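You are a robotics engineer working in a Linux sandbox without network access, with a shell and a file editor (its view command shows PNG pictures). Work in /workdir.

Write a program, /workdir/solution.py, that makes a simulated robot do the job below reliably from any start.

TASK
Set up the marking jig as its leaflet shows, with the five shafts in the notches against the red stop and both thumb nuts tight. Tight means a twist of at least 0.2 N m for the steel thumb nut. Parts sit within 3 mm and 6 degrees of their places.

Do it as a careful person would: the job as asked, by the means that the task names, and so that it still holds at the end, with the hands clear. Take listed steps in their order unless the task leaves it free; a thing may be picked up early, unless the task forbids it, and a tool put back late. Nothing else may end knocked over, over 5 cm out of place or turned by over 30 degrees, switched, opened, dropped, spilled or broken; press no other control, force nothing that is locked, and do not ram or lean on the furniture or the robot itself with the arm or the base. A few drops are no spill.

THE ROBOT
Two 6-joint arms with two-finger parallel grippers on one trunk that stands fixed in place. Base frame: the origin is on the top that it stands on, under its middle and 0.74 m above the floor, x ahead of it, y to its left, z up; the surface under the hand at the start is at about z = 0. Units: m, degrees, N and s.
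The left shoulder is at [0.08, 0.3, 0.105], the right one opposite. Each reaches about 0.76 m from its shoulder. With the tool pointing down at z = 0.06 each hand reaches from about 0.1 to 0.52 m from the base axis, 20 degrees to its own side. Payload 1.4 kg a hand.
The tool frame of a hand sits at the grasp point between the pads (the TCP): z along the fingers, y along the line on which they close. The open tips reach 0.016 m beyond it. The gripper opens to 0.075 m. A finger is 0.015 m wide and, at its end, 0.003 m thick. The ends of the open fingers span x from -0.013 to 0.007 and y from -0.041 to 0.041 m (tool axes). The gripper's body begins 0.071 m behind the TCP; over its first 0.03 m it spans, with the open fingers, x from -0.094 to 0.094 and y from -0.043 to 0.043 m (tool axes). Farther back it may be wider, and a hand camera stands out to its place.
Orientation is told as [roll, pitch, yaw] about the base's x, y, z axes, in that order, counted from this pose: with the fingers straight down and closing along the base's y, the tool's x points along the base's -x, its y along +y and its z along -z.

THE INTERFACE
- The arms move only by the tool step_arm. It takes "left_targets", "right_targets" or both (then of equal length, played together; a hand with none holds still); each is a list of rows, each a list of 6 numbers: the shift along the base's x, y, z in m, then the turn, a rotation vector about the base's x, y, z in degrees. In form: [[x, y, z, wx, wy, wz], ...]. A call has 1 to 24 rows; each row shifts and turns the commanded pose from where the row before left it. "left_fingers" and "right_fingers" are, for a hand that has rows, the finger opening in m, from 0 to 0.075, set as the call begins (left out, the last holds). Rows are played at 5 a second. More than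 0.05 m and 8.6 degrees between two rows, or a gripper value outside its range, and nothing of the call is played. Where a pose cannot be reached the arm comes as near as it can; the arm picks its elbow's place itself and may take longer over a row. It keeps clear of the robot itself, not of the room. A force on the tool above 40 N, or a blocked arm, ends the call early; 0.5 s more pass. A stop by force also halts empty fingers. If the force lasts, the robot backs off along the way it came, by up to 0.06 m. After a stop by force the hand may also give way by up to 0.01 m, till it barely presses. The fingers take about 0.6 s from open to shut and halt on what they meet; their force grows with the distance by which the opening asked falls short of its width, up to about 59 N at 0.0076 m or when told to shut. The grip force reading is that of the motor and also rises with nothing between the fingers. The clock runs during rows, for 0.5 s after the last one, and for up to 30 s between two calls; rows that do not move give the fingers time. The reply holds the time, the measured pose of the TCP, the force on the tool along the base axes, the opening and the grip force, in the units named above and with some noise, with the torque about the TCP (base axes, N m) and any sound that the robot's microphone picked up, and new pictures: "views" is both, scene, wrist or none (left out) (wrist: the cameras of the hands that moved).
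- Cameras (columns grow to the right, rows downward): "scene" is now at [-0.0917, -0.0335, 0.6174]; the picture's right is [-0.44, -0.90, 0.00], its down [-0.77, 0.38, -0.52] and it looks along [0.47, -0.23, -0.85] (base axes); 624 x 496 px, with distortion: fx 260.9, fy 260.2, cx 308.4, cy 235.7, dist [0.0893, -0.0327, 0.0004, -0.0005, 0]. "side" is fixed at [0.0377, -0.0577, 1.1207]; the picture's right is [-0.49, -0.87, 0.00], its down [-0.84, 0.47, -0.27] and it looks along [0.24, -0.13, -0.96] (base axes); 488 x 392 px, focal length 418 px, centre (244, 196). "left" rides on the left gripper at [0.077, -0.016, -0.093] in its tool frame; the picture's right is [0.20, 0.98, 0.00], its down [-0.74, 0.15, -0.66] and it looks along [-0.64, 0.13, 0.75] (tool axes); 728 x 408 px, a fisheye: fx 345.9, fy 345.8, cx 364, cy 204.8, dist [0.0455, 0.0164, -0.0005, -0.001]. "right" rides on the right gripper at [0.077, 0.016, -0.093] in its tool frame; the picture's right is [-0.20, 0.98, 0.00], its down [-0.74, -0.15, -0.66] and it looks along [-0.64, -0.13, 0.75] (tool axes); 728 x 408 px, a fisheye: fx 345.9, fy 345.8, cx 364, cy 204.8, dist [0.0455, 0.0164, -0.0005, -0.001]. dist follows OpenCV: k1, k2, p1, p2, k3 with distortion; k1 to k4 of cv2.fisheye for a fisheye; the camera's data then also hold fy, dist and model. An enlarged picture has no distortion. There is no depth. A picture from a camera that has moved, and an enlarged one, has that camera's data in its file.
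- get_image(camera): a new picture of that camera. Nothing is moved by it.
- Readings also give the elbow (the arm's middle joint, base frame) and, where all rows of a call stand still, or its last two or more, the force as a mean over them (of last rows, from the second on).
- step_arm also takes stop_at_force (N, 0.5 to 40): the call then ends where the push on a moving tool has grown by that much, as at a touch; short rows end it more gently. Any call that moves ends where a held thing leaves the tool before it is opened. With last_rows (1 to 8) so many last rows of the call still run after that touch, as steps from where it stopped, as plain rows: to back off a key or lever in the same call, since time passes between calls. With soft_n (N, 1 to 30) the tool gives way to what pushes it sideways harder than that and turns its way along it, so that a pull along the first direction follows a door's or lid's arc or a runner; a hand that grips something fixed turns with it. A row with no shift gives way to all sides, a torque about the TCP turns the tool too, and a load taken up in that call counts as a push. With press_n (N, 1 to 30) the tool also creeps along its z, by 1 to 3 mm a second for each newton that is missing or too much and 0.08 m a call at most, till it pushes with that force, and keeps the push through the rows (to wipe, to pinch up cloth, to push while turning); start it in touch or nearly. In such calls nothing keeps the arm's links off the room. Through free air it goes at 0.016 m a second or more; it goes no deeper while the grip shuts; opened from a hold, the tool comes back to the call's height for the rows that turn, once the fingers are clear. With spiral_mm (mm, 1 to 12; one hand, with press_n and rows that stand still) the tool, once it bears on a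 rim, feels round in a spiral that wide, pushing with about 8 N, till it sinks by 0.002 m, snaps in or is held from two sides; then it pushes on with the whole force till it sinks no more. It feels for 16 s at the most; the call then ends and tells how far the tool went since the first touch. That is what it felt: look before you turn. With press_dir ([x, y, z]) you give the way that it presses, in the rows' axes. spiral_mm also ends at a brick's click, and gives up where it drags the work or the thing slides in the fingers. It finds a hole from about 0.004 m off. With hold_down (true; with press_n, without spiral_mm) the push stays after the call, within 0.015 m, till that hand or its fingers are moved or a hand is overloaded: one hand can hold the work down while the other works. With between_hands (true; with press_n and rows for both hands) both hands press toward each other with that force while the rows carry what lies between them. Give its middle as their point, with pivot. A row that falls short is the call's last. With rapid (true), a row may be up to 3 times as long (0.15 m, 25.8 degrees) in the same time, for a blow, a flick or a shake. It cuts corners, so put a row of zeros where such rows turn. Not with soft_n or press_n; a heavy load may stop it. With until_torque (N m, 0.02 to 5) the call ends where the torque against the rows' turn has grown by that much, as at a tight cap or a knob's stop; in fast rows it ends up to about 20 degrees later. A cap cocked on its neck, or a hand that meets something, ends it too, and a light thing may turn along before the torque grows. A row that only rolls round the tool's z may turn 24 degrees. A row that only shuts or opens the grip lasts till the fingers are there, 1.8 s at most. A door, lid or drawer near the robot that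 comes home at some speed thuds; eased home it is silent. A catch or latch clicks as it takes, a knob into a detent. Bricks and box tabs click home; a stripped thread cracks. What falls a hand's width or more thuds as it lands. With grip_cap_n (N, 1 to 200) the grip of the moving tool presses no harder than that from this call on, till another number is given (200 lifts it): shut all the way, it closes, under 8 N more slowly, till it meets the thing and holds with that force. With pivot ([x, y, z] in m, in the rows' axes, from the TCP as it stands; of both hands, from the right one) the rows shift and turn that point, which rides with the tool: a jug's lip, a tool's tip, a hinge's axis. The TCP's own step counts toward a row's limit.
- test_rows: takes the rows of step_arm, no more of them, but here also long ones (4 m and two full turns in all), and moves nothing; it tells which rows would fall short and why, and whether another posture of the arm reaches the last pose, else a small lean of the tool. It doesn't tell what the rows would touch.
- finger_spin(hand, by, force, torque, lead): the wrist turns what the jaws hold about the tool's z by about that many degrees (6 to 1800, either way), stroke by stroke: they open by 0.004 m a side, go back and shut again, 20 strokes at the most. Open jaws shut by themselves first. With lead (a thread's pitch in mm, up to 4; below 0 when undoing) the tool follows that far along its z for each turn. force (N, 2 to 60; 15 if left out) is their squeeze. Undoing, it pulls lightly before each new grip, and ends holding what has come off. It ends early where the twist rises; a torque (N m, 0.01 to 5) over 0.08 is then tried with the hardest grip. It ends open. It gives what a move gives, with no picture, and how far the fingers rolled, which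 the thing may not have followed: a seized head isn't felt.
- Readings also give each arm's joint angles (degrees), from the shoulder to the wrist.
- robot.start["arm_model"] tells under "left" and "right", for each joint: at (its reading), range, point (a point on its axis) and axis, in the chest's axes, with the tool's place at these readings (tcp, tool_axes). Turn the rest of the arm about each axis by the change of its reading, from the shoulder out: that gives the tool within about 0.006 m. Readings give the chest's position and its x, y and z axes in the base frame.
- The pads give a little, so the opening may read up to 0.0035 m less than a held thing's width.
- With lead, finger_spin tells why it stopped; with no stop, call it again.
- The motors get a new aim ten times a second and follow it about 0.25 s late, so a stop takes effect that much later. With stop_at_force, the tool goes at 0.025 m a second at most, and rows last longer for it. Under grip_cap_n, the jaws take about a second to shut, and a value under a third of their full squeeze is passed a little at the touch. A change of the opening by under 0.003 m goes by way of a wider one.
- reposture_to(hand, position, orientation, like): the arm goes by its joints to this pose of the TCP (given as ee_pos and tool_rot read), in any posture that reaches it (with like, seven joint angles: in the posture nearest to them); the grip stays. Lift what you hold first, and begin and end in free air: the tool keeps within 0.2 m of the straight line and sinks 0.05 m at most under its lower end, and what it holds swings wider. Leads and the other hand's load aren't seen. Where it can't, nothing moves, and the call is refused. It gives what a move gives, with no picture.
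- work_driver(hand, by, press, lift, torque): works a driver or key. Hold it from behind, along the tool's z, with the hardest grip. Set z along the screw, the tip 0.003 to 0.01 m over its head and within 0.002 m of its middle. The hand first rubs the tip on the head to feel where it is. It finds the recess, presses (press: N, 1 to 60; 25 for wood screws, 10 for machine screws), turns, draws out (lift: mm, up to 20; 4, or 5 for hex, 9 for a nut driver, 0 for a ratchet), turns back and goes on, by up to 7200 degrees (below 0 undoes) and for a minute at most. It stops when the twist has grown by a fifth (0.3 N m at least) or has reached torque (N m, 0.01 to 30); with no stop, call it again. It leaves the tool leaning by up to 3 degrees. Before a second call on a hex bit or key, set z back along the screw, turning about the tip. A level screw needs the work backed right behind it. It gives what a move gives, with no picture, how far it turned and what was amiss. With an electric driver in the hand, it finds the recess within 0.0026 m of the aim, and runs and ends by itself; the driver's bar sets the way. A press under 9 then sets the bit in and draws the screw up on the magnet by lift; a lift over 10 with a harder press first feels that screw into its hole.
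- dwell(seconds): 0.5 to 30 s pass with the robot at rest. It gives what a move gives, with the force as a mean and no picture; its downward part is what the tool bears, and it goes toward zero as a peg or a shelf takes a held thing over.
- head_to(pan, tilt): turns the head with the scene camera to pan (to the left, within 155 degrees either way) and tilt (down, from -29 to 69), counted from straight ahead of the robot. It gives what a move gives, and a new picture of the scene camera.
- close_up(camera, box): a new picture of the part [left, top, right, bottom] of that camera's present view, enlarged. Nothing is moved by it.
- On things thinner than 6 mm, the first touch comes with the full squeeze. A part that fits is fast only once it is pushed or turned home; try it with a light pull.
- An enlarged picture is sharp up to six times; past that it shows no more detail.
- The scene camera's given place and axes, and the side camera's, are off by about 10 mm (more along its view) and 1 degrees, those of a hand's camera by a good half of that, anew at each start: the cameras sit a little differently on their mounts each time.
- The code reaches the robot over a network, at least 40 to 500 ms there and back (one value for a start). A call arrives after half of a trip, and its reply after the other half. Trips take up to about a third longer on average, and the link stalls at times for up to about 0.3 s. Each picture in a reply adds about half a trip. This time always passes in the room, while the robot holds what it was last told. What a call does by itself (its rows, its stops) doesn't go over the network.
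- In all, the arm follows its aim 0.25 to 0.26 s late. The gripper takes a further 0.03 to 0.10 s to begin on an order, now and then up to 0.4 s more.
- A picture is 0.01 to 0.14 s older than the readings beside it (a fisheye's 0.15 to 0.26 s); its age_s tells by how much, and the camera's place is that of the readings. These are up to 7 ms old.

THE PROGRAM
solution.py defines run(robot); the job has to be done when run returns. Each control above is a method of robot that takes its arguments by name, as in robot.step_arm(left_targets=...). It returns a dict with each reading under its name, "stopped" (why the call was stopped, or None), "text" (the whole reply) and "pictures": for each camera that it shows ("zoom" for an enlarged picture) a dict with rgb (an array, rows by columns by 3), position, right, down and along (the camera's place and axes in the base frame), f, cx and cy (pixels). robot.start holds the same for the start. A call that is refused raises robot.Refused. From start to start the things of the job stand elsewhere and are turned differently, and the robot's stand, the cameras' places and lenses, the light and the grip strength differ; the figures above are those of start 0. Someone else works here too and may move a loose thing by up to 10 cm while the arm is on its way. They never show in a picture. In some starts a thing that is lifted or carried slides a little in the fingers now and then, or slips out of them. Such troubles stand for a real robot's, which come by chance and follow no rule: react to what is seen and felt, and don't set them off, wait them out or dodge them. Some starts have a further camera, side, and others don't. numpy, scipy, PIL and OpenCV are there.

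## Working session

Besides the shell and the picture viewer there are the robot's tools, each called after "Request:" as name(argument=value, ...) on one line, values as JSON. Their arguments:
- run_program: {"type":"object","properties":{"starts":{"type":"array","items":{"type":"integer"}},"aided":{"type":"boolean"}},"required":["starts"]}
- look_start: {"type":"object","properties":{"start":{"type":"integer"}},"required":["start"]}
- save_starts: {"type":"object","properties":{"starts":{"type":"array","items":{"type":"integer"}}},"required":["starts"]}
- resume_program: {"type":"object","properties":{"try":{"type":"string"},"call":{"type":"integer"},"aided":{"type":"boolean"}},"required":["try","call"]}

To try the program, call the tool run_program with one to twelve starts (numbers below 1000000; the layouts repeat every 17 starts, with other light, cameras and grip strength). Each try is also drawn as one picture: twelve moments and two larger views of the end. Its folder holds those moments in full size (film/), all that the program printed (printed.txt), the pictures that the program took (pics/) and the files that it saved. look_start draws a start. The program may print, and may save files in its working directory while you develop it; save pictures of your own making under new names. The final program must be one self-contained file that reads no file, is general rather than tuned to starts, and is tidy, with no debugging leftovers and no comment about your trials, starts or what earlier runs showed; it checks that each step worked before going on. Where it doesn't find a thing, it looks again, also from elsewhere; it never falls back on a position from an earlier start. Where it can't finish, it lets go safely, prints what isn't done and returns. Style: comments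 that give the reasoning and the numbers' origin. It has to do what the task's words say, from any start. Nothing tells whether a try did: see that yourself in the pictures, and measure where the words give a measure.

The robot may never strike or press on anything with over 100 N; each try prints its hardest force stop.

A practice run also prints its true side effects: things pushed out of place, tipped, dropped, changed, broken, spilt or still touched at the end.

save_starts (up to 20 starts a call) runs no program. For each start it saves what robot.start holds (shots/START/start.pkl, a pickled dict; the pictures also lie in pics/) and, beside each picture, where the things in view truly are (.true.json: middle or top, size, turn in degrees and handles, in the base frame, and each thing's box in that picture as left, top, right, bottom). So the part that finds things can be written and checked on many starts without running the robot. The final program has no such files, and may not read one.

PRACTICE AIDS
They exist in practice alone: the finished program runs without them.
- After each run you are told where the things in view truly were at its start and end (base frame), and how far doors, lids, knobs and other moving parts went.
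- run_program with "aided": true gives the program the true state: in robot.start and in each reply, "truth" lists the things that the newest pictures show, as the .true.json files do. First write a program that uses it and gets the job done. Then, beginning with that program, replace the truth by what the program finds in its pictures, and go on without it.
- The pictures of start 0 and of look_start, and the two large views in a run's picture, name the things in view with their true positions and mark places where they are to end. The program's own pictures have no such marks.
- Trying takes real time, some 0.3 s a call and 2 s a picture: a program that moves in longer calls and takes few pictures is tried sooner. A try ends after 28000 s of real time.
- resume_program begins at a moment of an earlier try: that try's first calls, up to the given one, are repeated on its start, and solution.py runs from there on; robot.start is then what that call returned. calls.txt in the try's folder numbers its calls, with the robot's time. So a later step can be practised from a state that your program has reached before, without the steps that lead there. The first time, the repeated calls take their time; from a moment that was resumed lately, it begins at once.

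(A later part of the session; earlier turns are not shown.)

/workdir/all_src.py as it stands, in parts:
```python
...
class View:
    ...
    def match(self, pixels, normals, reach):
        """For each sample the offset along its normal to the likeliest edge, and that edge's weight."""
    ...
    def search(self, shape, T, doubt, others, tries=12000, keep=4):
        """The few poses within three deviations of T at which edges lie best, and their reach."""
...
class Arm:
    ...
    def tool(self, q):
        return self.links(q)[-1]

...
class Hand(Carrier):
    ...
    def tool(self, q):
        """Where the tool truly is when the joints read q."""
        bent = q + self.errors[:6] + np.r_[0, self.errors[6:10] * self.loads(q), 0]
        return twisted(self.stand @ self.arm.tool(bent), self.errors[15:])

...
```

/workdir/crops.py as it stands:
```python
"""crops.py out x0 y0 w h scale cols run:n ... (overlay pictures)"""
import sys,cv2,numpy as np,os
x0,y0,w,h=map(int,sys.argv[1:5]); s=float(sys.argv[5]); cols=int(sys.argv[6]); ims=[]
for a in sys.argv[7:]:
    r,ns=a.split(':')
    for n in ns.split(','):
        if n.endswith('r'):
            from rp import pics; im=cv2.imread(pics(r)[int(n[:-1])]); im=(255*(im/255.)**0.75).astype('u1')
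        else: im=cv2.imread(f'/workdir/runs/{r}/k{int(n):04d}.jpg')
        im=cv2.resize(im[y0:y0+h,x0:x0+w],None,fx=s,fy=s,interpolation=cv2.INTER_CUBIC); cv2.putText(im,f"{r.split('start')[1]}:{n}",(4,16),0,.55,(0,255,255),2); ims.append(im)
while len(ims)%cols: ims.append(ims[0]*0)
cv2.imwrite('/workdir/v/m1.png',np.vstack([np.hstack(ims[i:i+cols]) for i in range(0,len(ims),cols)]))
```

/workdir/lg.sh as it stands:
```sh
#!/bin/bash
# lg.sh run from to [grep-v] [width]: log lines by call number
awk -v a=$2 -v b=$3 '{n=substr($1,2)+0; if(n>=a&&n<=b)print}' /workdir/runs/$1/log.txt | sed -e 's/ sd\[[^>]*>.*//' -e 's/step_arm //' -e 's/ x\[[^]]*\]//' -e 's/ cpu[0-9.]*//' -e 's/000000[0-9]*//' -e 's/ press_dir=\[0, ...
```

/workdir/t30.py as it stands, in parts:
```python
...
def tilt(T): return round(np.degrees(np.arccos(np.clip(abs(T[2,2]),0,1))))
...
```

```bash
cd /workdir; cat > t46.py <<'EOF'
import re,glob,sys,numpy as np
for f in sorted(glob.glob(f'runs/{sys.argv[1]}_start*/log.txt')):
    seq=[];free=[];out=[]
    for l in open(f):
        m=re.search(r' [lr](\d+)\[([^\]]*)\] ->.* M\[([^\]]*)\] w([\d.]+)',l)
        if m:
            r=np.array(m[2].split(),float); M=float(m[3].split()[2]); w=float(m[4])
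            if m[1]=='2' and -6.8<r[5]<-5.2 and w<28: seq.append(M); continue
            if 'until_torque' in l and 'STOP' not in l: free.append(M)
            if 'until_torque' in l and 'STOP' in l: out.append(f'[stop {M:.2f}]')
        if seq: out.append(' '.join(f'{x*100:.0f}' for x in seq)+';'); seq=[]
    if free: print(f[5:16],f'free {np.mean(free):.2f}+-{np.std(free):.2f} max{max(free):.2f} n{len(free)}',' '.join(out))
EOF
python3 t46.py 020; python3 t46.py 018;  F='orient\|see plate\|see s[htl]\|see bar\|see rail\|see board\|see rack\|THINGS'; ./lg.sh 018_start38 604 621 "$F" 210 | sed 's/ stops so far.*//'
```

```text
020_start52 free 0.04+-0.03 max0.10 n31 [stop -0.07] 35 25 28 35 52 58; [stop -0.05] 29 34 59 54; [stop -0.27] 33 50 56;
020_start55 free 0.05+-0.04 max0.12 n23 [stop -0.04] 19 38 51 57; [stop -0.09] 35 40 46 37 25 52 68; 26 57 55;
020_start56 free 0.06+-0.03 max0.11 n22 [stop -0.04] 29 42 61; [stop -0.11] 22 51 48 61; [stop -0.16] 32 39 63;
020_start57 free 0.07+-0.05 max0.27 n23 [stop -0.13] 39 57 66; [stop -0.05] 29 39 48 48 40 36 36 59 76; 45 58;
020_start58 free 0.05+-0.05 max0.19 n24 [stop -0.08] 22 33 48 55; [stop -0.10] 29 44 47 48 38 45 68; [stop -0.09] 48 51 35 27 56 66;
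020_start61 free 0.06+-0.04 max0.16 n24 [stop -0.13] 33 30 20 36 48 62; [stop -0.06] 32 32 32 51 54; 44 41 32 31 54 59;
020_start62 free 0.03+-0.03 max0.09 n23 [stop -0.03] 30 33 38 38 26 51 68; [stop 0.00] 27 39 43 28 28 46 59; 23 19 45 48 46 22 34 -9 -5 1; 35 26 27 40 50 20 26 31 0; [stop -0.07] 44 42 23 47 53;
020_start63 free 0.06+-0.06 max0.31 n24 [stop -0.16] 21 39 51 65; [stop -0.14] 32 47 57; [stop -0.23] 38 30 36 60 71;
020_start64 free 0.05+-0.06 max0.27 n24 [stop -0.11] 32 28 34 56 63; [stop -0.09] 23 37 47 69; [stop -0.08] 61 51;
020_start65 free 0.05+-0.05 max0.18 n12 [stop -0.16] 29 64 53;
018_start36 free 0.07+-0.05 max0.25 n48 [stop -0.12] 32 32 28 44 68; [stop -0.16] 38 47 54; 33 68;
018_start37 free 0.06+-0.03 max0.18 n47 [stop -0.11] 28 40 37 20 30 54 62; [stop -0.08] 38 50 70; 29 26 60 61;
018_start38 free 0.07+-0.04 max0.16 n24 [stop -0.07] 29 21 40 48 60;
[604] .  l2[-0.5 -0.1 -2.8 0.1 0.0 -6.1] ->[360.3 46.6 81.7][-1.8 2.3 40.1] F[-2 0 0] M[0.10 0.18 0.29] w24.4 
[605] .  l2[1.0 0.8 0.3 -0.2 -0.3 -5.8] ->[360.4 47.2 81.8][-2.1 2.2 34.0] F[-2 1 -0] M[-0.02 0.16 0.21] w23.9 
[606] .  l2[0.6 0.4 0.1 -0.1 -0.3 -5.9] ->[361.2 47.3 81.8][-2.4 2.2 29.6] F[-1 -0 -0] M[0.19 0.26 0.40] w24.0 
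[607] .  l2[1.1 0.6 0.4 -0.2 -0.3 -5.8] ->[361.5 47.1 81.7][-2.3 2.5 24.1] F[-1 -1 -0] M[-0.01 0.19 0.48] w24.0 
[608] .  l2[-0.3 1.0 -0.7 0.1 0.1 -5.9] ->[361.5 47.1 81.6][-2.5 2.4 19.1] F[-6 4 -0] M[-0.39 -0.07 0.60] w24.6 
[608] WRING 0.54
[609] . f=0.036 l3 ->[360.9 50.1 81.7][-2.6 2.2 14.9] F[-2 1 -2] M[-0.04 0.03 0.06] w36.1 
[610] . f=0.036 l3 ->[360.9 50.0 81.8][-2.6 2.2 14.9] F[-1 -0 -2] M[-0.05 0.00 0.05] w36.1 
[611] .  l3[0.7 0.7 35.7 -0.2 -0.1 0.1] ->[361.6 50.1 119.3][-3.0 1.5 14.8] F[-2 1 -1] M[-0.01 -0.01 0.05] w36.1 
[611] SAVED leg
[611] LEG nut left cost1.4 last=True from[389 251 11] tilt30 to[148 65 67] tilt30 grip[-4 -0 12]
[612] . f=0.036 l20[30.0 186.3 -20.7 31.9 20.6 -103.8] ->[393.2 234.2 96.2][-0.8 27.2 -93.5] F[2 -2 1] M[-0.02 0.01 0.03] w36.1 
[613] identify 0.76@59 0.75@58 0.73@58 0.62@51 0.56@66 0.53@43 0.52@76
[613] see nut s0.72 n87 z0.6 off[0.3 0.4 -0.1 -0.2 0.0 -0.2]
[613] look tool[390.0 241.8 98.8] nut@plate[-130.9 -199.6 12.4] z[0.026 0.863 0.505] TRUE[-131.1 -198.7 11.0] tilt58
[614] .  l3[-2.5 1.7 -55.1 0.5 0.2 -0.3] ->[390.3 236.1 47.3][-0.4 27.4 -93.6] F[-0 -1 1] M[-0.02 0.00 0.00] w36.1 
[615] see nut s0.74 n104 z0.6 off[-0.0 -0.1 -0.2 -0.3 0.1 -0.1]
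[615] PICK
[615] look tool[387.6 244.6 50.3] nut@plate[-130.9 -199.5 12.1] z[0.028 0.860 0.509] TRUE[-131.1 -198.7 11.0] tilt58
[616] .  l2[1.2 -2.3 -4.5 -0.7 0.2 -0.1] ->[391.8 234.7 41.3][-0.5 27.3 -93.8] F[-1 2 -1] M[-0.01 -0.08 0.01] w36.1 
[617] .  l3[-1.8 2.1 -25.3 0.1 0.3 0.2] ->[390.8 237.3 16.6][-0.5 27.2 -93.7] F[0 0 1] M[0.05 -0.02 0.03] w36.1 
[618] . f=0.0 l3 ->[390.6 237.4 16.4][-0.6 27.2 -93.8] F[0 -1 1] M[0.04 0.01 0.00] w24.5 
[619] .  l5[1.0 -0.1 23.7 -0.2 -0.3 -0.0] ->[389.9 239.4 38.4][-1.0 28.1 -94.2] F[1 0 1] M[0.08 -0.01 0.01] w0.2 
[620] TROUBLE the fingers are 0 mm apart on the nut
[620] RECOVER
[620] SAVED recover
[620] UNLOAD
[621] . f=0.0 l3 ->[389.7 239.6 38.5][-1.1 28.3 -94.3] F[-1 1 0] M[-0.05 0.02 0.00] w0.2 STOPPED stopped in row 1 (left hand): the held thing left the tool stopped in row 1 (left hand): the held thing left the 
[621] TROUBLE the move was stopped: stopped in row 1 (left hand): the held thing left the tool
[621] SURVEY
```

```bash
cd /workdir; cat > t47.py <<'EOF'
import re,glob,sys,numpy as np
for f in sorted(glob.glob('runs/020_start*/log.txt')+glob.glob('runs/018_start*/log.txt')):
    prev=None;out=[]
    for l in open(f):
        if 'PICK' in l: prev=None
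        m=re.match(r'\[(\d+).*held\[([^\]]*)\] z\[([^\]]*)\] (\w+)@',l)
        if m:
            p=np.array(m[2].split(),float); z=np.array(m[3].split(),float)
            if prev is not None and (np.linalg.norm(p-prev[0])>1.8 or np.linalg.norm(z-prev[1])>0.06): out.append(f'{m[1]}:{m[4]} {np.round(p-prev[0],1)} {np.degrees(np.linalg.norm(z-prev[1])):.0f}d')
            prev=(p,z)
    print(f[5:16],' | '.join(out))
EOF
python3 t47.py; F='see plate\|see s[ht]\|see bar\|see board\|see rack\|THINGS';  ./lg.sh 020_start52 98 102 "$F" 200;  ./lg.sh 020_start62 225 229 "$F" 200; grep THINGS runs/020_start62/log.txt | grep -o '^\[[0-9]*\|sleeve\[[^]]*\]' | tr '\n' ' '; grep THINGS runs/020_start52/log.txt | grep -o '^\[[0-9]*\|rail\[[^]]*\]' | tr '\n' ' '
```

```text
018_start35 
018_start36 650:nut [-0.2  0.1  1.1] 9d
018_start37 167:rail [-1.  -0.1 12.1] 5d | 181:rail [-0.3  0.1  0.5] 5d
018_start38 427:bar [-0.1 -0.6 -2.2] 6d
020_start52 
020_start55 
020_start56 340:bar [-0.1  0.   1.6] 7d
020_start57 
020_start58 399:nut [-0.4  0.   8.2] 0d
020_start59 
020_start60 205:shaft [-2.1 -0.3 -1.4] 3d | 347:bar [ 1.3  0.2 -1.6] 5d
020_start61 
020_start62 
020_start63 
020_start64 
020_start65 47:dowel [1.9 0.5 0.6] 6d
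[98] . f=0.026 r11[-87.2 -157.6 30.0 -2.6 -1.4 51.1] ->[292.1 -213.5 99.2][0.5 -1.3 52.1] F[1 0 0] M[0.05 0.04 -0.04] w25.6 
[99] orient share0 fit0.80 s0.75 n281 z0.9 off[-0.3 -0.9 -1.0 -0.2 0.2 0.0] ra,pl,st,ra
[99] see rail s0.80 n388 z1.1 off[0.1 -0.2 -0.4 -0.2 -0.3 0.0]
[99] look tool[299.7 -209.1 100.6] rail@plate[73.3 198.3 11.3] z[0.010 -0.010 1.000] TRUE[74.6 197.3 11.0] tilt0
[100] .  r3[2.4 -2.0 -58.9 -0.6 -0.1 0.3] ->[295.4 -216.7 43.7][-0.1 -1.3 52.5] F[-1 0 1] M[0.00 0.04 -0.02] w25.6 
[101] orient share0 fit0.30 s0.28 n233 z1.4 off[-0.2 -1.3 0.9 -0.3 -0.2 -0.0] ra,pl,st
[101] orient share0.1 fit0.30 s0.30 n231 z1.1 off[-0.7 -2.9 2.0 -0.4 -0.5 -0.1] ra,pl,st
[101] TROUBLE the things under the hand are not as they were
[101] RECOVER
[101] SAVED recover
[102] .  r24[13.2 -83.6 385.5 25.6 -84.2 -48.9] ->[313.0 -302.4 422.6][-0.3 -89.6 0.1] F[-0 1 -2] M[-0.01 0.03 -0.06] w25.6 
[225] .  l12[-76.0 1.8 324.5 2.0 -78.5 -0.3] ->[241.9 299.1 503.8][175.4 -72.6 -175.2] F[0 1 -3] M[-0.08 -0.02 -0.06] w28.1 stops so far: 1
[226] . f=0.028 r12[69.2 0.3 -329.5 -0.2 80.8 0.6] ->[318.2 -300.8 186.9][-0.2 -30.6 0.5] F[-2 1 -1] M[0.00 -0.06 0.00] w27.9 stops so far: 1
[227] . f=0.028 r17[3.2 53.1 -69.3 17.5 31.0 -83.8] ->[320.3 -246.6 114.5][-2.8 -2.6 -86.1] F[-0 -1 0] M[-0.03 0.01 -0.01] w27.9 stops so far: 1
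[228] orient share0 fit0.80 s0.80 n257 z1.2 off[-0.9 0.8 1.0 0.1 0.3 0.0] ra,ra,ba,pl,st,sl
[228] see rail s0.92 n249 z1.3 off[-0.5 0.5 -0.0 0.1 0.1 -0.1]
[228] see rail s0.85 n199 z2.6 off[0.2 -0.0 0.7 0.1 -0.1 -0.0]
[228] see sleeve s0.25 n44 z1.7 off[4.6 -3.0 -0.1 -0.4 -0.4 0.0]
[228] TROUBLE the sleeve is not where it was
[228] RECOVER
[228] SAVED recover
[228] look tool[313.6 -243.7 117.2] sleeve@plate[103.8 -5.0 22.4] z[-0.007 -0.002 1.000] TRUE[138.0 -2.0 16.0] tilt0
[229] .  l24[100.4 0.5 -251.2 -3.0 57.7 -18.0] ->[341.8 302.6 253.1][0.9 -50.6 -0.5] F[-0 1 -1] M[-0.04 0.06 -0.05] w28.1 r24[22.2 -53.5 196.9 -40.4 -68.2 74.7] ->[341.3 -300.0 307.7][0.2 -63.4 0.0] F
[20 sleeve[226 -61 15] sleeve[502 229 15] [241 sleeve[311 -35 31] sleeve[317 -277 15] [724 sleeve[311 -35 31] sleeve[313 -242 31] [759 sleeve[311 -35 32] sleeve[313 -242 31] [20 rail[82 -152 11] rail[316 -199 11] [114 rail[80 -151 11] rail[405 -221 11] 
```

```bash
cd /workdir; F='see plate\|see st\|see bar\|see board\|see rack\|THINGS';  grep -E 'LEG' runs/020_start62/log.txt | sed -n 8,14p | cut -c1-150; ./lg.sh 020_start62 213 224 "$F" 190 | sed 's/ stops so far.*//'; python3 crops.py 150 100 430 430 1 4 020_start62:214,217,223,228
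```

```text
[165 372s] LEG sleeve right cost0.4 last=True from[226 -61 16] tilt8 to[311 -35 31] tilt8 grip[-2 -1 14] cpu106
[187 410s] LEG sleeve left cost3.6 last=True from[503 230 15] tilt45 to[314 -243 30] tilt45 grip[-6 1 12] cpu112
[221 489s] LEG sleeve right cost1.0 last=True from[314 -243 21] tilt0 to[314 -243 31] tilt0 grip[1 -1 19] cpu115
[241 524s] LEG sleeve right cost0.5 last=True from[317 -277 15] tilt0 to[313 -243 31] tilt0 grip[-0 1 15] cpu122
[265 578s] LEG shaft right cost0.2 last=True from[117 -16 6] tilt1 to[313 -75 39] tilt0 grip[-11 0 1] cpu127
[290 622s] LEG shaft right cost0.3 last=True from[95 139 6] tilt3 to[313 -107 39] tilt0 grip[-11 0 1] cpu133
[312 659s] LEG shaft right cost0.5 last=True from[269 60 21] tilt1 to[313 -139 39] tilt0 grip[0 11 1] cpu138
[213] .  l2[-1.1 -0.9 2.4 -0.5 0.0 -0.3] ->[327.1 -228.3 88.8][-4.0 -41.0 -37.6] F[-0 -0 -0] M[0.01 -0.01 -0.02] w17.1
[214] .  l3[-0.1 -0.0 -14.3 0.2 0.1 0.0] ->[328.3 -231.6 84.5][-4.9 -42.3 -37.0] F[-1 2 -1] M[-0.06 -0.04 0.07] w17.1
[215] . press_n=6 l4 ->[330.7 -235.4 84.6][-5.9 -43.6 -36.4] F[1 -2 4] M[0.08 0.04 -0.02] w17.1
[216] . press_n=10 spiral_mm=4 l4 ->[328.4 -240.4 32.1][-10.2 -50.3 -31.9] F[3 -4 4] M[0.10 -0.05 0.01] w17.1 the left tool went since the first touch: [-0.0023, 0.0025, -0.0002]
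[217] . press_n=5 l4 ->[328.4 -240.4 31.9][-10.2 -50.3 -31.8] F[3 -3 5] M[0.07 -0.05 0.02] w17.1
[218] see sleeve* s0.49 n28 z0.2 off[0.1 -0.1 -0.0 0.0 -0.0 -0.0]
[218] orient share0 fit0.77 s0.67 n105 z1.6 off[-2.4 0.7 -1.1 0.1 -0.2 -0.3] ra,pl,ra,st
[218] see rail s0.73 n145 z0.6 off[-0.4 0.2 -0.3 0.0 0.0 -0.0]
[218] see rail s0.72 n33 z0.7 off[0.1 -0.0 0.1 0.1 -0.0 -0.0]
[218] LET_GO
[218] look tool[314.4 -249.6 42.0] plate@plate[0.0 0.0 0.0] z[-0.000 0.000 1.000] TRUE[0.0 0.0 33.0] tilt0
[219] . f=0.028 l3 ->[322.7 -234.2 22.6][-8.6 -48.4 -33.5] F[1 -1 5] M[-0.01 -0.06 0.00] w28.1
[220] .  l3[1.3 -0.6 36.1 -0.1 0.2 0.0] ->[315.0 -220.0 24.8][-4.7 -43.6 -36.7] F[1 0 0] M[-0.06 -0.14 0.04] w28.1
[220] CONFIRM
[221] orient share0 fit0.77 s0.67 n168 z1.2 off[-1.0 0.4 0.2 -0.1 0.1 -0.3] ra,ra,pl,sl,st,ba
[221] see rail s0.77 n203 z0.7 off[-0.2 -0.1 -0.2 -0.1 0.1 -0.0]
[221] see rail s0.73 n75 z0.6 off[-0.0 -0.0 0.1 0.0 -0.1 -0.0]
[221] see sleeve s0.88 n25 z2.5 off[-0.0 0.2 -9.1 -0.4 -0.1 0.0]
[221] SITS False 9.1
[221] SAVED leg
[221] LEG sleeve right cost1.0 last=True from[314 -243 21] tilt0 to[314 -243 31] tilt0 grip[1 -1 19]
[221] look tool[300.4 -229.7 32.5] sleeve@plate[103.8 -5.0 22.4] z[-0.008 -0.002 1.000] TRUE[138.0 -2.0 16.0] tilt0
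[222] .  l24[25.2 519.9 253.2 14.4 -16.4 37.9] ->[332.1 305.6 272.5][0.0 -54.0 -0.8] F[1 -0 0] M[0.04 0.08 0.01] w28.1
[223] .  l8[-95.4 -0.1 230.1 0.1 -53.3 0.0] ->[235.3 308.1 505.1][178.3 -72.1 -177.9] F[1 -0 4] M[-0.02 0.01 0.06] w28.1
[224] . reposture_to hand=left position=[0.31675156439550817, 0.3, 0.18297294735807923] orientation=[0.0, -29.999999999999993, 0.0] like=[0.3, 25.7, 0.0, 74.4, 81.4, 89.8, 0.5] ->[323.7 298.[ WARN:0@0.010] global loadsave.cpp:275 findDecoder imread_('/workdir/runs/020_start62/k0214.jpg'): can't open/read file: check file path/integrity
Traceback (most recent call last):
  File "/workdir/crops.py", line 10, in <module>
    im=cv2.resize(im[y0:y0+h,x0:x0+w],None,fx=s,fy=s,interpolation=cv2.INTER_CUBIC); cv2.putText(im,f"{r.split('start')[1]}:{n}",(4,16),0,.55,(0,255,255),2); ims.append(im)
                  ~~^^^^^^^^^^^^^^^^^
TypeError: 'NoneType' object is not subscriptable
```

```bash
cd /workdir; F='see plate\|see st\|see bar\|see board\|see rack\|THINGS\|orient\|see rail';  ./lg.sh 020_start62 196 213 "$F" 190 | sed 's/ stops so far.*//'; cat > t48.py <<'EOF'
import re,glob,sys,numpy as np,collections
D=collections.defaultdict(list)
for f in sorted(glob.glob('runs/020_start*/log.txt')):
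    last=None;state=0
    for l in open(f):
        m=re.search(r'LEG (\w+).*last=(\w+).*to\[.*tilt(\d+)',l)
        if m: kind=m[1]+('' if m[2]=='True' else '_st'); tilt=int(m[3])
        if 'LET_GO' in l: state=1; z0=last; continue
        m=re.search(r'->\[([^\]]*)\]',l)
        if m:
            last=np.array(m[1].split(),float)
            if state==1: z1=last; state=2
            elif state==2: D[kind].append((z1[2]-z0[2],np.linalg.norm((z1-z0)[:2]),last[2]-z0[2],tilt)); state=0
for k,v in D.items():
    v=np.array(v); print(k,len(v),'sink',np.percentile(v[:,0],[0,10,50]).round(1),'side',np.percentile(v[:,1],[50,90,100]).round(1),'rise',np.percentile(v[:,2],[0,10,50]).round(1))
EOF
python3 t48.py
```

```text
[196] .  l3[-1.3 0.3 -28.9 0.1 0.5 0.0] ->[513.2 227.7 17.7][-4.1 -41.8 -7.9] F[-2 1 1] M[0.03 0.13 0.01] w27.5
[197] .  l2[-1.5 -0.1 1.3 -0.0 -0.4 -0.0] ->[509.9 227.8 13.4][-4.1 -41.8 -7.9] F[1 -0 -0] M[0.00 0.03 -0.02] w27.5
[198] .  l2[1.7 -0.0 3.1 0.0 -0.0 0.0] ->[511.2 228.2 15.2][-4.1 -41.8 -7.9] F[-0 -0 -1] M[-0.01 -0.02 0.00] w27.5
[199] . f=0.0 l3 ->[511.3 228.1 15.7][-4.1 -41.9 -7.9] F[0 0 0] M[-0.01 -0.07 -0.04] w17.1
[200] .  l5[-0.2 0.1 19.5 -0.0 0.0 -0.0] ->[509.3 227.5 32.5][-4.0 -41.3 -8.0] F[0 0 -2] M[-0.02 -0.02 0.01] w17.1
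[201] .  l2[1.9 -0.1 8.0 -0.2 -0.6 -0.1] ->[511.0 228.0 40.6][-4.2 -41.7 -7.7] F[-1 -1 -2] M[0.04 -0.07 0.01] w17.1
[202] see sleeve* s0.76 n67 z1.3 off[-0.3 0.1 0.8 0.9 -0.5 0.4]
[202] INSERT
[202] look tool[497.9 230.8 51.5] held[3.7 -0.2 12.0] z[-0.71 -0.02 -0.71] sleeve@plate[-365.6 190.8 40.9] z[0.010 -0.014 1.000] TRUE[-365.0 190.0 41.0] tilt0
[203] .  l19[-186.1 -457.0 77.7 -0.9 -0.3 -29.7] ->[326.9 -228.9 124.5][-4.6 -43.2 -37.5] F[1 -2 2] M[-0.02 0.02 0.01] w17.1
[204] see sleeve* s0.72 n67 z0.5 off[-0.0 0.0 -0.0 -0.0 -0.4 0.1]
[204] look tool[309.9 -240.0 131.6] held[3.7 -0.2 12.0] z[-0.70 -0.02 -0.71] sleeve@plate[105.6 -5.3 121.8] z[-0.033 -0.029 0.999] TRUE[107.0 -4.0 121.0] tilt2
[205] .  l4[0.9 1.7 -38.2 1.9 1.9 0.3] ->[328.0 -227.9 85.3][-3.7 -40.3 -37.8] F[-5 10 -3] M[-0.11 -0.05 0.08] w17.1
[206] see sleeve* s0.72 n64 z0.3 off[0.1 -0.1 0.0 0.2 0.1 0.0]
[206] look tool[312.0 -239.4 92.9] held[3.6 -0.2 12.0] z[-0.70 -0.02 -0.71] sleeve@plate[104.7 -3.4 82.6] z[0.008 0.005 1.000] TRUE[106.0 -2.0 82.0] tilt2
[207] .  l2[-1.6 0.1 6.6 -0.9 -0.6 -0.5] ->[326.4 -227.1 85.2][-4.1 -40.9 -37.7] F[-0 -0 -1] M[-0.02 0.03 -0.02] w17.1
[208] .  l2[1.0 -0.3 0.9 0.2 0.0 0.1] ->[326.9 -226.6 85.4][-4.1 -40.9 -37.7] F[0 1 -1] M[-0.02 -0.02 -0.02] w17.1
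[209] .  l2[0.2 -1.1 3.7 -0.2 -0.2 0.1] ->[327.6 -228.2 95.8][-4.4 -41.4 -37.5] F[-4 9 -4] M[-0.08 -0.04 0.00] w17.1
[210] .  l2[-0.7 0.8 -8.4 0.4 0.2 0.0] ->[327.0 -226.9 83.6][-4.2 -40.9 -37.7] F[-3 5 -2] M[-0.06 -0.01 0.08] w17.1
[211] .  l2[0.3 -0.9 7.2 -0.2 -0.1 0.1] ->[326.9 -228.5 94.8][-4.5 -41.4 -37.5] F[-1 3 -1] M[-0.02 0.01 0.02] w17.1
[212] .  l2[-0.2 0.7 -6.6 0.4 0.1 0.0] ->[328.6 -226.7 88.2][-3.6 -40.9 -37.7] F[2 -6 0] M[-0.05 -0.06 0.03] w17.1
[213] .  l2[-1.1 -0.9 2.4 -0.5 0.0 -0.3] ->[327.1 -228.3 88.8][-4.0 -41.0 -37.6] F[-0 -0 -0] M[0.01 -0.01 -0.02] w17.1
dowel 24 sink [-5.3 -4.9 -2.7] side [0.7 1.7 3.3] rise [16.8 22.8 25.9]
stop 12 sink [-3.1 -0.6 -0. ] side [0.6 2.4 3.5] rise [28.1 29.3 30.6]
rail 26 sink [-12.   -1.8  -0.2] side [0.9 2.8 3.2] rise [14.1 28.6 30.6]
sleeve 24 sink [-9.3 -3.9 -2.1] side [0.7 2.6 8.4] rise [-7.1 25.5 28.3]
shaft 58 sink [-5.9 -3.5 -1.1] side [0.5 1.6 3.7] rise [27.5 28.3 31.4]
shaft_st 4 sink [-3.7 -2.7 -0.5] side [0.5 1.2 1.4] rise [26.6 27.5 30. ]
bar 14 sink [-4.5 -2.2 -1. ] side [0.7 1.2 2.1] rise [26.9 28.5 29.7]
nut 20 sink [-4.5 -3.9 -0.6] side [0.6 2.3 3.4] rise [26.6 28.2 31.7]
nut_st 2 sink [-3.7 -3.3 -1.9] side [1.5 1.9 2. ] rise [27.4 27.9 29.8]
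```

```bash
cd /workdir; cat > t49.py <<'EOF'
import re,glob,sys,numpy as np,collections
for f in sorted(glob.glob(f'runs/{sys.argv[1]}_start*/log.txt')):
    out=[];cur=None
    def close(n):
        global cur
        if cur:
            k=n-cur['n']
            if cur['pick'] and (cur['t1']>=25 or cur['t0']>=25 or k>32 or cur['sp'] or cur['tr'] or cur['fit']>1.8 or not cur['last']): out.append(f"{cur['n']}:{cur['kind']}{'' if cur['last'] else '>st'} {cur['h'][0]}{cur['cost']}({cur['t0']},{cur['t1']}) n{k}"+' sp'*cur['sp']+(' TR' if cur['tr'] else '')+(f" fit{cur['fit']}" if cur['fit']>1.8 else ''))
        cur=None
    for l in open(f):
        m=re.match(r'\[(\d+)',l)
        if not m: continue
        n=int(m[1])
        m=re.search(r'LEG (\w+) (\w+) cost([\d.]+) last=(\w+).*tilt(\d+) to\[.*tilt(\d+)',l)
        if m: close(n); cur=dict(n=n,kind=m[1],h=m[2],cost=m[3],last=m[4]=='True',t0=int(m[5]),t1=int(m[6]),sp=0,tr=0,pick=0,fit=0)
        elif cur:
            if 'PICK' in l: cur['pick']=1
            if 'spiral' in l: cur['sp']+=1
            m=re.search(r'SITS \w+ ([\d.]+)',l)
            if m and cur['pick']: cur['fit']=float(m[1])
            if 'TROUBLE' in l: cur['tr']=1; close(n)
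            if 'TIGHTEN' in l: close(n)
    print(f[5:16],' | '.join(out))
EOF
python3 t49.py 020
```

```text
020_start52 167:sleeve r1.8(30,30) n28 | 273:shaft l0.5(9,8) n24 fit1.9 | 297:shaft l0.3(2,0) n21 fit2.1 | 318:shaft>st l5.2(34,30) n19 | 420:nut l1.1(29,30) n25
020_start55 235:shaft l0.2(1,0) n36 | 292:shaft>st l5.2(38,37) n8 TR | 314:shaft>st l4.9(31,30) n21 | 335:shaft r0.2(1,0) n25 fit1.9 | 413:nut l0.1(7,7) n37 | 551:nut l1.4(30,30) n24
020_start56 320:bar r0.7(1,0) n39 sp sp fit2.2 | 495:nut>st r5.1(22,38) n21 | 516:nut r1.0(25,30) n31
020_start57 46:dowel l1.9(37,37) n23 | 74:stop r0.1(0,0) n24 fit1.9 | 119:rail r0.9(15,15) n61 TR | 251:sleeve r3.5(38,37) n27 | 334:shaft r0.5(2,0) n38 | 439:bar r0.7(1,0) n26 fit2.6 | 488:nut l0.1(7,7) n42
020_start58 159:sleeve r1.4(30,30) n25 | 204:shaft r0.3(2,0) n21 fit1.9 | 305:bar r0.6(1,0) n21 fit3.2 | 326:bar r0.6(1,0) n20 fit6.9 | 346:bar r0.6(2,0) n41 sp sp
020_start59 136:sleeve r0.2(1,0) n21 TR
020_start60 71:stop r0.1(7,8) n21 fit1.9 | 92:rail r0.2(1,0) n23 sp | 325:bar r0.6(1,0) n50
020_start61 134:rail l0.1(8,7) n15 TR | 338:shaft>st l6.1(15,0) n20 | 562:nut>st r5.5(37,39) n21 | 583:nut r1.1(27,30) n33
020_start62 55:dowel l1.9(37,37) n33 sp sp | 115:rail r0.3(1,0) n25 sp | 187:sleeve l3.6(45,45) n34 sp fit9.1
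020_start63 160:sleeve l3.0(30,30) n24 | 230:shaft l0.4(1,0) n20 fit2.0 | 250:shaft l0.2(2,0) n21 fit1.9
020_start64 244:shaft r1.7(12,15) n22 fit2.6 | 266:shaft r1.4(14,15) n21 fit2.2 | 287:shaft>st l3.3(2,0) n21 | 308:shaft r1.3(15,15) n22 fit2.1 | 338:shaft r1.4(15,15) n19 fit2.4 | 357:shaft r1.4(15,15) n22 fit2.2
020_start65 23:dowel l0.5(15,15) n33 sp sp | 56:dowel l2.0(37,37) n35 sp sp | 187:sleeve r0.2(0,0) n23 fit1.9 | 341:nut>st r0.1(14,3) n13 TR | 389:nut r1.8(17,45) n82 sp sp TR
```

```bash
cd /workdir; F='see plate\|see s[thl]\|see board\|see rack\|THINGS\|orient\|see rail\|SAVED';  ./lg.sh 020_start58 311 362 "$F" 170 | sed -e 's/ stops so far.*//' -e 's/ M\[[^]]*\]//'
```

```text
[311] . f=0.0 r3 ->[250.6 -316.3 16.1][-3.0 0.1 -3.4] F[1 0 -1] w19.3 
[312] .  r7[1.2 -0.3 32.5 -0.0 -0.5 -0.0] ->[250.8 -316.8 44.2][-3.3 -0.1 -3.4] F[-1 -0 -2] w19.3 
[313] see bar* s0.85 n190 z1.9 off[-0.9 0.2 0.4 -1.5 -0.1 -0.0]
[313] INSERT
[313] look tool[242.0 -309.4 44.9] held[-14.4 -0.3 11.1] z[0.01 0.03 -1.00] bar@plate[9.4 -107.7 34.5] z[0.001 0.045 0.999] TRUE[8.5 -107.7 34.0] tilt0
[314] .  r7[-0.2 105.1 75.1 3.7 -1.2 0.5] ->[251.3 -212.4 119.1][0.0 -1.2 -3.4] F[0 -1 -2] w19.3 
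[315] see bar* s0.70 n191 z0.6 off[-0.0 0.0 -0.2 -0.4 0.0 0.0]
[315] look tool[241.3 -208.3 120.3] held[-14.4 -0.3 11.3] z[0.01 0.04 -1.00] bar@plate[1.1 -6.0 109.4] z[-0.003 0.014 1.000] TRUE[0.4 -6.0 109.0] tilt2
[316] .  r4[-0.8 0.8 -38.1 0.7 0.5 0.8] ->[249.4 -211.1 84.4][0.7 -0.9 -2.3] F[4 2 1] w19.3 
[317] see bar* s0.79 n188 z0.6 off[0.0 -0.0 -0.1 -0.4 0.0 0.0]
[317] look tool[239.1 -207.9 85.4] held[-14.4 -0.3 11.4] z[0.01 0.04 -1.00] bar@plate[-1.3 -5.6 74.4] z[0.004 0.009 1.000] TRUE[-1.6 -5.1 74.0] tilt2
[318] .  r2[2.1 0.2 0.7 0.5 -0.7 -0.5] ->[251.0 -210.5 83.7][1.1 -1.2 -2.5] F[5 1 -0] w19.3 
[319] .  r2[0.4 -0.4 -0.9 -0.1 0.3 -0.2] ->[251.4 -211.3 83.4][1.2 -1.1 -2.7] F[-2 0 -1] w19.3 
[320] .  r3[-0.4 0.1 -13.3 0.0 -0.0 0.0] ->[251.7 -211.3 70.9][1.1 -1.1 -2.7] F[1 2 0] w19.3 
[321] .  r3[-0.1 0.1 -10.8 -0.0 0.0 0.0] ->[251.5 -211.4 62.0][1.1 -1.1 -2.7] F[1 1 1] w19.3 
[322] . press_n=5 r4 ->[251.6 -211.7 61.5][1.2 -1.0 -2.8] F[2 1 4] w19.3 
[323] see bar* s0.78 n185 z0.6 off[-0.0 -0.0 0.2 -0.1 0.2 -0.1]
[323] LET_GO
[323] look tool[240.8 -207.7 63.0] plate@plate[0.0 0.0 0.0] z[0.000 -0.000 1.000] TRUE[0.0 0.0 33.0] tilt0
[324] . f=0.03 r3 ->[251.2 -211.7 61.8][1.1 -1.0 -2.7] F[-0 0 0] w30.5 
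[325] .  r3[-0.8 -1.3 38.0 0.2 -0.4 0.2] ->[251.4 -212.0 91.9][1.4 -1.4 -2.7] F[-0 0 1] w30.5 
[325] CONFIRM
[326] see bar s0.89 n250 z2.6 off[-1.1 0.4 2.0 0.2 0.4 0.2]
[326] SITS False 3.2
[326] LEG bar right cost0.6 last=True from[254 -208 53] tilt1 to[255 -208 51] tilt0 grip[-16 0 12]
[326] look tool[241.0 -207.5 93.1] bar@plate[-1.1 -4.7 53.3] z[0.008 -0.003 1.000] TRUE[0.3 -5.0 51.0] tilt0
[327] . f=0.03 r5[29.6 -2.1 49.6 -3.0 0.6 -0.2] ->[280.2 -212.5 143.3][-1.0 -1.3 -2.7] F[-2 1 -1] w30.5 
[328] see bar s0.87 n233 z0.6 off[0.2 0.1 0.3 -0.0 -0.1 0.0]
[328] look tool[270.0 -207.2 144.4] bar@plate[-1.0 -4.5 53.5] z[0.007 -0.003 1.000] TRUE[0.3 -5.0 51.0] tilt0
[329] .  r3[-0.1 -0.6 -57.2 -0.5 0.2 -0.2] ->[280.4 -213.0 88.6][-1.4 -1.1 -2.8] F[1 1 1] w30.5 
[330] see bar s0.84 n261 z0.5 off[-0.7 -0.1 0.1 -0.1 -0.0 0.1]
[330] SITS False 3.5
[330] PICK
[330] look tool[270.2 -208.6 89.6] bar@plate[-1.7 -4.7 53.6] z[0.006 -0.001 1.000] TRUE[0.3 -5.0 51.0] tilt0
[331] .  r4[-0.9 0.8 -25.6 -0.2 -0.2 0.1] ->[279.8 -213.1 62.6][-1.8 -1.2 -3.0] F[1 0 1] w30.5 
[332] . f=0.0 r3 ->[279.9 -213.3 62.6][-1.9 -1.2 -2.9] F[1 0 1] w19.4 
[333] .  r7[0.8 -0.3 32.8 0.1 -0.4 -0.0] ->[280.3 -213.3 88.8][-1.9 -1.2 -2.9] F[0 0 -2] w19.4 
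[334] see bar* s0.82 n202 z0.6 off[-0.2 0.0 -0.5 0.2 0.0 -0.0]
[334] INSERT
[334] look tool[270.6 -209.1 89.7] held[16.0 0.2 11.7] z[0.00 -0.01 -1.00] bar@plate[-0.1 -4.8 78.6] z[0.006 -0.004 1.000] TRUE[1.3 -4.9 77.0] tilt0
[335] .  r4[0.7 -0.5 30.7 -0.3 -0.4 -0.1] ->[282.5 -214.4 120.0][-2.3 -1.8 -3.0] F[2 1 -1] w19.4 
[336] see bar* s0.80 n206 z0.2 off[-0.1 0.0 0.1 0.1 0.0 0.0]
[336] look tool[272.3 -210.3 120.8] held[16.1 0.2 11.7] z[0.00 -0.01 -1.00] bar@plate[1.5 -6.0 109.7] z[-0.001 0.002 1.000] TRUE[2.4 -5.8 108.0] tilt1
[337] .  r4[-1.5 1.3 -38.6 -0.0 0.6 0.0] ->[280.4 -214.1 86.0][-2.3 -1.5 -3.1] F[0 -0 -1] w19.4 
[338] see bar* s0.84 n205 z0.3 off[-0.1 0.0 -0.1 0.0 -0.2 0.0]
[338] look tool[270.5 -210.6 87.1] held[16.2 0.2 11.8] z[0.00 -0.01 -1.00] bar@plate[-0.3 -6.5 75.9] z[-0.001 0.002 1.000] TRUE[1.4 -5.9 75.0] tilt1
[339] .  r2[1.2 1.4 -1.8 0.1 -0.0 0.1] ->[281.9 -213.0 83.3][-2.3 -1.5 -3.0] F[1 0 -0] w19.4 
[340] .  r3[-0.1 0.2 -13.2 0.0 -0.1 -0.0] ->[280.3 -212.2 70.7][-2.3 -1.4 -3.0] F[-0 0 -1] w19.4 
[341] .  r3[-0.0 0.3 -9.4 0.1 -0.2 -0.0] ->[280.4 -211.6 63.0][-2.3 -1.4 -3.0] F[0 -1 2] w19.4 
[342] . press_n=5 r4 ->[280.2 -211.6 62.5][-2.3 -1.4 -3.0] F[2 0 5] w19.4 
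[343] see bar* s0.79 n198 z0.4 off[-0.2 0.0 0.1 0.0 0.1 -0.0]
[343] LET_GO
[343] look tool[270.0 -208.2 64.0] plate@plate[0.0 0.0 0.0] z[0.000 -0.000 1.000] TRUE[0.0 0.0 33.0] tilt0
[344] . f=0.03 r3 ->[280.3 -211.5 61.5][-2.3 -1.4 -3.0] F[2 -1 2] w30.4 
[345] .  r3[-0.0 -1.4 37.0 0.1 -0.4 -0.1] ->[279.8 -212.2 91.6][-2.2 -1.7 -3.0] F[0 0 -1] w30.4 
[345] CONFIRM
[346] see bar s0.86 n239 z1.7 off[-3.2 1.3 4.1 -1.6 0.8 -0.3]
[346] SITS False 6.9
[346] LEG bar right cost0.6 last=True from[251 -207 55] tilt2 to[255 -208 51] tilt0 grip[-16 0 12]
[346] look tool[269.8 -207.9 92.5] bar@plate[-3.3 -4.0 55.4] z[0.013 0.028 1.000] TRUE[0.3 -4.0 51.0] tilt0
[347] . f=0.03 r5[-1.5 -0.0 52.9 -1.3 0.7 -0.2] ->[278.9 -211.4 145.5][-3.1 -1.3 -3.2] F[0 -1 -2] w30.4 
[348] see bar s0.86 n230 z1.1 off[-0.1 -0.0 0.6 -0.2 -0.3 0.1]
[348] look tool[269.1 -207.2 146.4] bar@plate[-3.3 -4.0 56.0] z[0.008 0.031 0.999] TRUE[0.3 -4.0 51.0] tilt0
[349] .  r3[-1.2 0.2 -56.6 -0.4 0.2 0.3] ->[277.5 -211.4 92.1][-3.4 -1.2 -2.9] F[1 -1 1] w30.4 
[350] see bar s0.85 n249 z0.8 off[-0.9 0.2 0.0 -0.2 0.1 0.0]
[350] SITS False 7.6
[350] PICK
[350] look tool[267.9 -207.8 92.9] bar@plate[-4.3 -3.9 55.9] z[0.009 0.034 0.999] TRUE[0.3 -4.0 51.0] tilt0
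[351] .  r4[-0.8 1.3 -26.1 -0.2 -0.1 -0.1] ->[275.9 -211.0 66.0][-3.4 -1.1 -2.8] F[1 -1 -0] w30.4 
[352] . f=0.0 r3 ->[275.9 -211.2 66.0][-3.7 -1.2 -2.9] F[0 0 1] w19.2 
[353] .  r7[0.8 -0.3 33.4 0.2 -0.5 -0.0] ->[277.8 -210.6 92.7][-3.7 -1.4 -2.9] F[1 0 -2] w19.2 
[354] see bar* s0.76 n212 z1.4 off[0.0 -0.0 -1.1 0.9 -1.0 0.3]
[354] INSERT
[354] look tool[268.2 -206.5 93.5] held[14.7 0.5 13.3] z[0.02 -0.02 -1.00] bar@plate[-1.3 -2.8 80.7] z[-0.012 0.018 1.000] TRUE[3.2 -2.8 78.0] tilt0
[355] .  r4[2.0 -3.3 28.2 1.1 0.6 0.0] ->[280.0 -214.5 123.0][-2.9 -1.3 -2.9] F[1 1 -1] w19.2 
[356] see bar* s0.85 n214 z0.9 off[0.3 -0.1 -0.3 0.4 0.6 -0.0]
[356] look tool[270.2 -209.8 124.0] held[14.4 0.5 13.6] z[0.00 -0.02 -1.00] bar@plate[1.0 -5.8 111.1] z[0.001 -0.003 1.000] TRUE[4.4 -5.7 108.0] tilt1
[357] .  r5[-0.6 0.7 -38.8 -0.4 0.0 -0.3] ->[278.8 -214.5 87.2][-3.0 -1.2 -3.1] F[0 -0 -0] w19.2 
[358] see bar* s0.84 n216 z0.6 off[0.2 -0.1 -0.3 0.2 -0.3 0.0]
[358] look tool[268.7 -210.1 88.1] held[14.3 0.5 13.9] z[0.01 -0.03 -1.00] bar@plate[-0.5 -6.1 74.9] z[-0.002 -0.004 1.000] TRUE[3.5 -6.8 73.0] tilt1
[359] .  r2[2.2 1.6 0.6 -0.1 -0.1 0.1] ->[279.1 -213.7 85.8][-3.1 -0.9 -3.2] F[-0 0 -2] w19.2 
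[360] .  r2[0.6 0.4 0.1 0.0 -0.1 0.1] ->[280.0 -213.0 85.8][-3.1 -1.0 -3.2] F[-1 -1 -2] w19.2 
[361] .  r3[-1.4 -0.4 -14.3 -0.1 0.2 -0.0] ->[281.6 -212.1 83.6][-2.9 -1.5 -3.2] F[5 1 11] w19.1 
[362] . press_n=6 r4 ->[281.5 -212.1 83.7][-3.0 -1.5 -3.2] F[3 -0 8] w19.1 
```

```bash
cd /workdir; cat > t50.py <<'EOF'
import re,glob,sys,numpy as np,collections
np.set_printoptions(suppress=True,linewidth=200)
D=collections.defaultdict(list)
for f in sorted(glob.glob(f'runs/{sys.argv[1]}_start*/log.txt')):
    st=0
    for l in open(f):
        if 'CONFIRM' in l: st=1
        m=re.match(r'\[(\d+).*look tool.* (\w+)@plate\[([^\]]*)\].*TRUE\[([^\]]*)\]',l)
        if m and st:
            st=0; e=np.array(m[3].split(),float)-np.array(m[4].split(),float); D[m[2]].append((f[14:16]+':'+m[1],e))
for k,v in D.items():
    e=np.array([x for _,x in v]); e=e[np.abs(e).max(1)<8]; print(k,len(e),e.mean(0).round(1),e.std(0).round(1))
print(' '.join(f'{n}{e.round(1)}' for n,e in D['bar']))
EOF
python3 t50.py 020; python3 crops.py 0 0 728 728 0.85 3 020_start58:326,346,346r 020_start57:465 020_start56:359 020_start60:361
```

```text
dowel 24 [-0.2  0.1  0.3] [0.4 0.3 0.3]
stop 12 [-0.3  0.2 -0.6] [0.4 0.3 0.3]
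rail 24 [-0.1 -0.1  0.7] [0.3 0.2 0.3]
sleeve 23 [-0.1 -0.2  0.3] [0.4 0.5 0.6]
shaft 58 [-0.2 -0.1  0.9] [0.2 0.6 0.7]
bar 14 [-0.4 -0.2  1. ] [1.1 0.3 1.3]
52:420[0.3 0.2 1. ] 55:413[-0.1  0.2  1.3] 56:359[ 0.3 -0.3  1.3] 57:465[ 0.2 -1.1  1.7] 57:488[ 1.1 -0.2  0. ] 58:326[-1.4  0.3  2.3] 58:346[-3.6  0.   4.4] 58:387[-1.4 -0.4  1.6] 60:361[-0.1 -0.4 -0.5] 61:424[-0.  -0.4 -0.5] 62:423[ 0.9 -0.1 -0.1] 63:343[-0.2 -0.4  1.1] 64:405[ 0.1 -0.2  1. ] 65:389[-1.  -0.1 -0.5]
```

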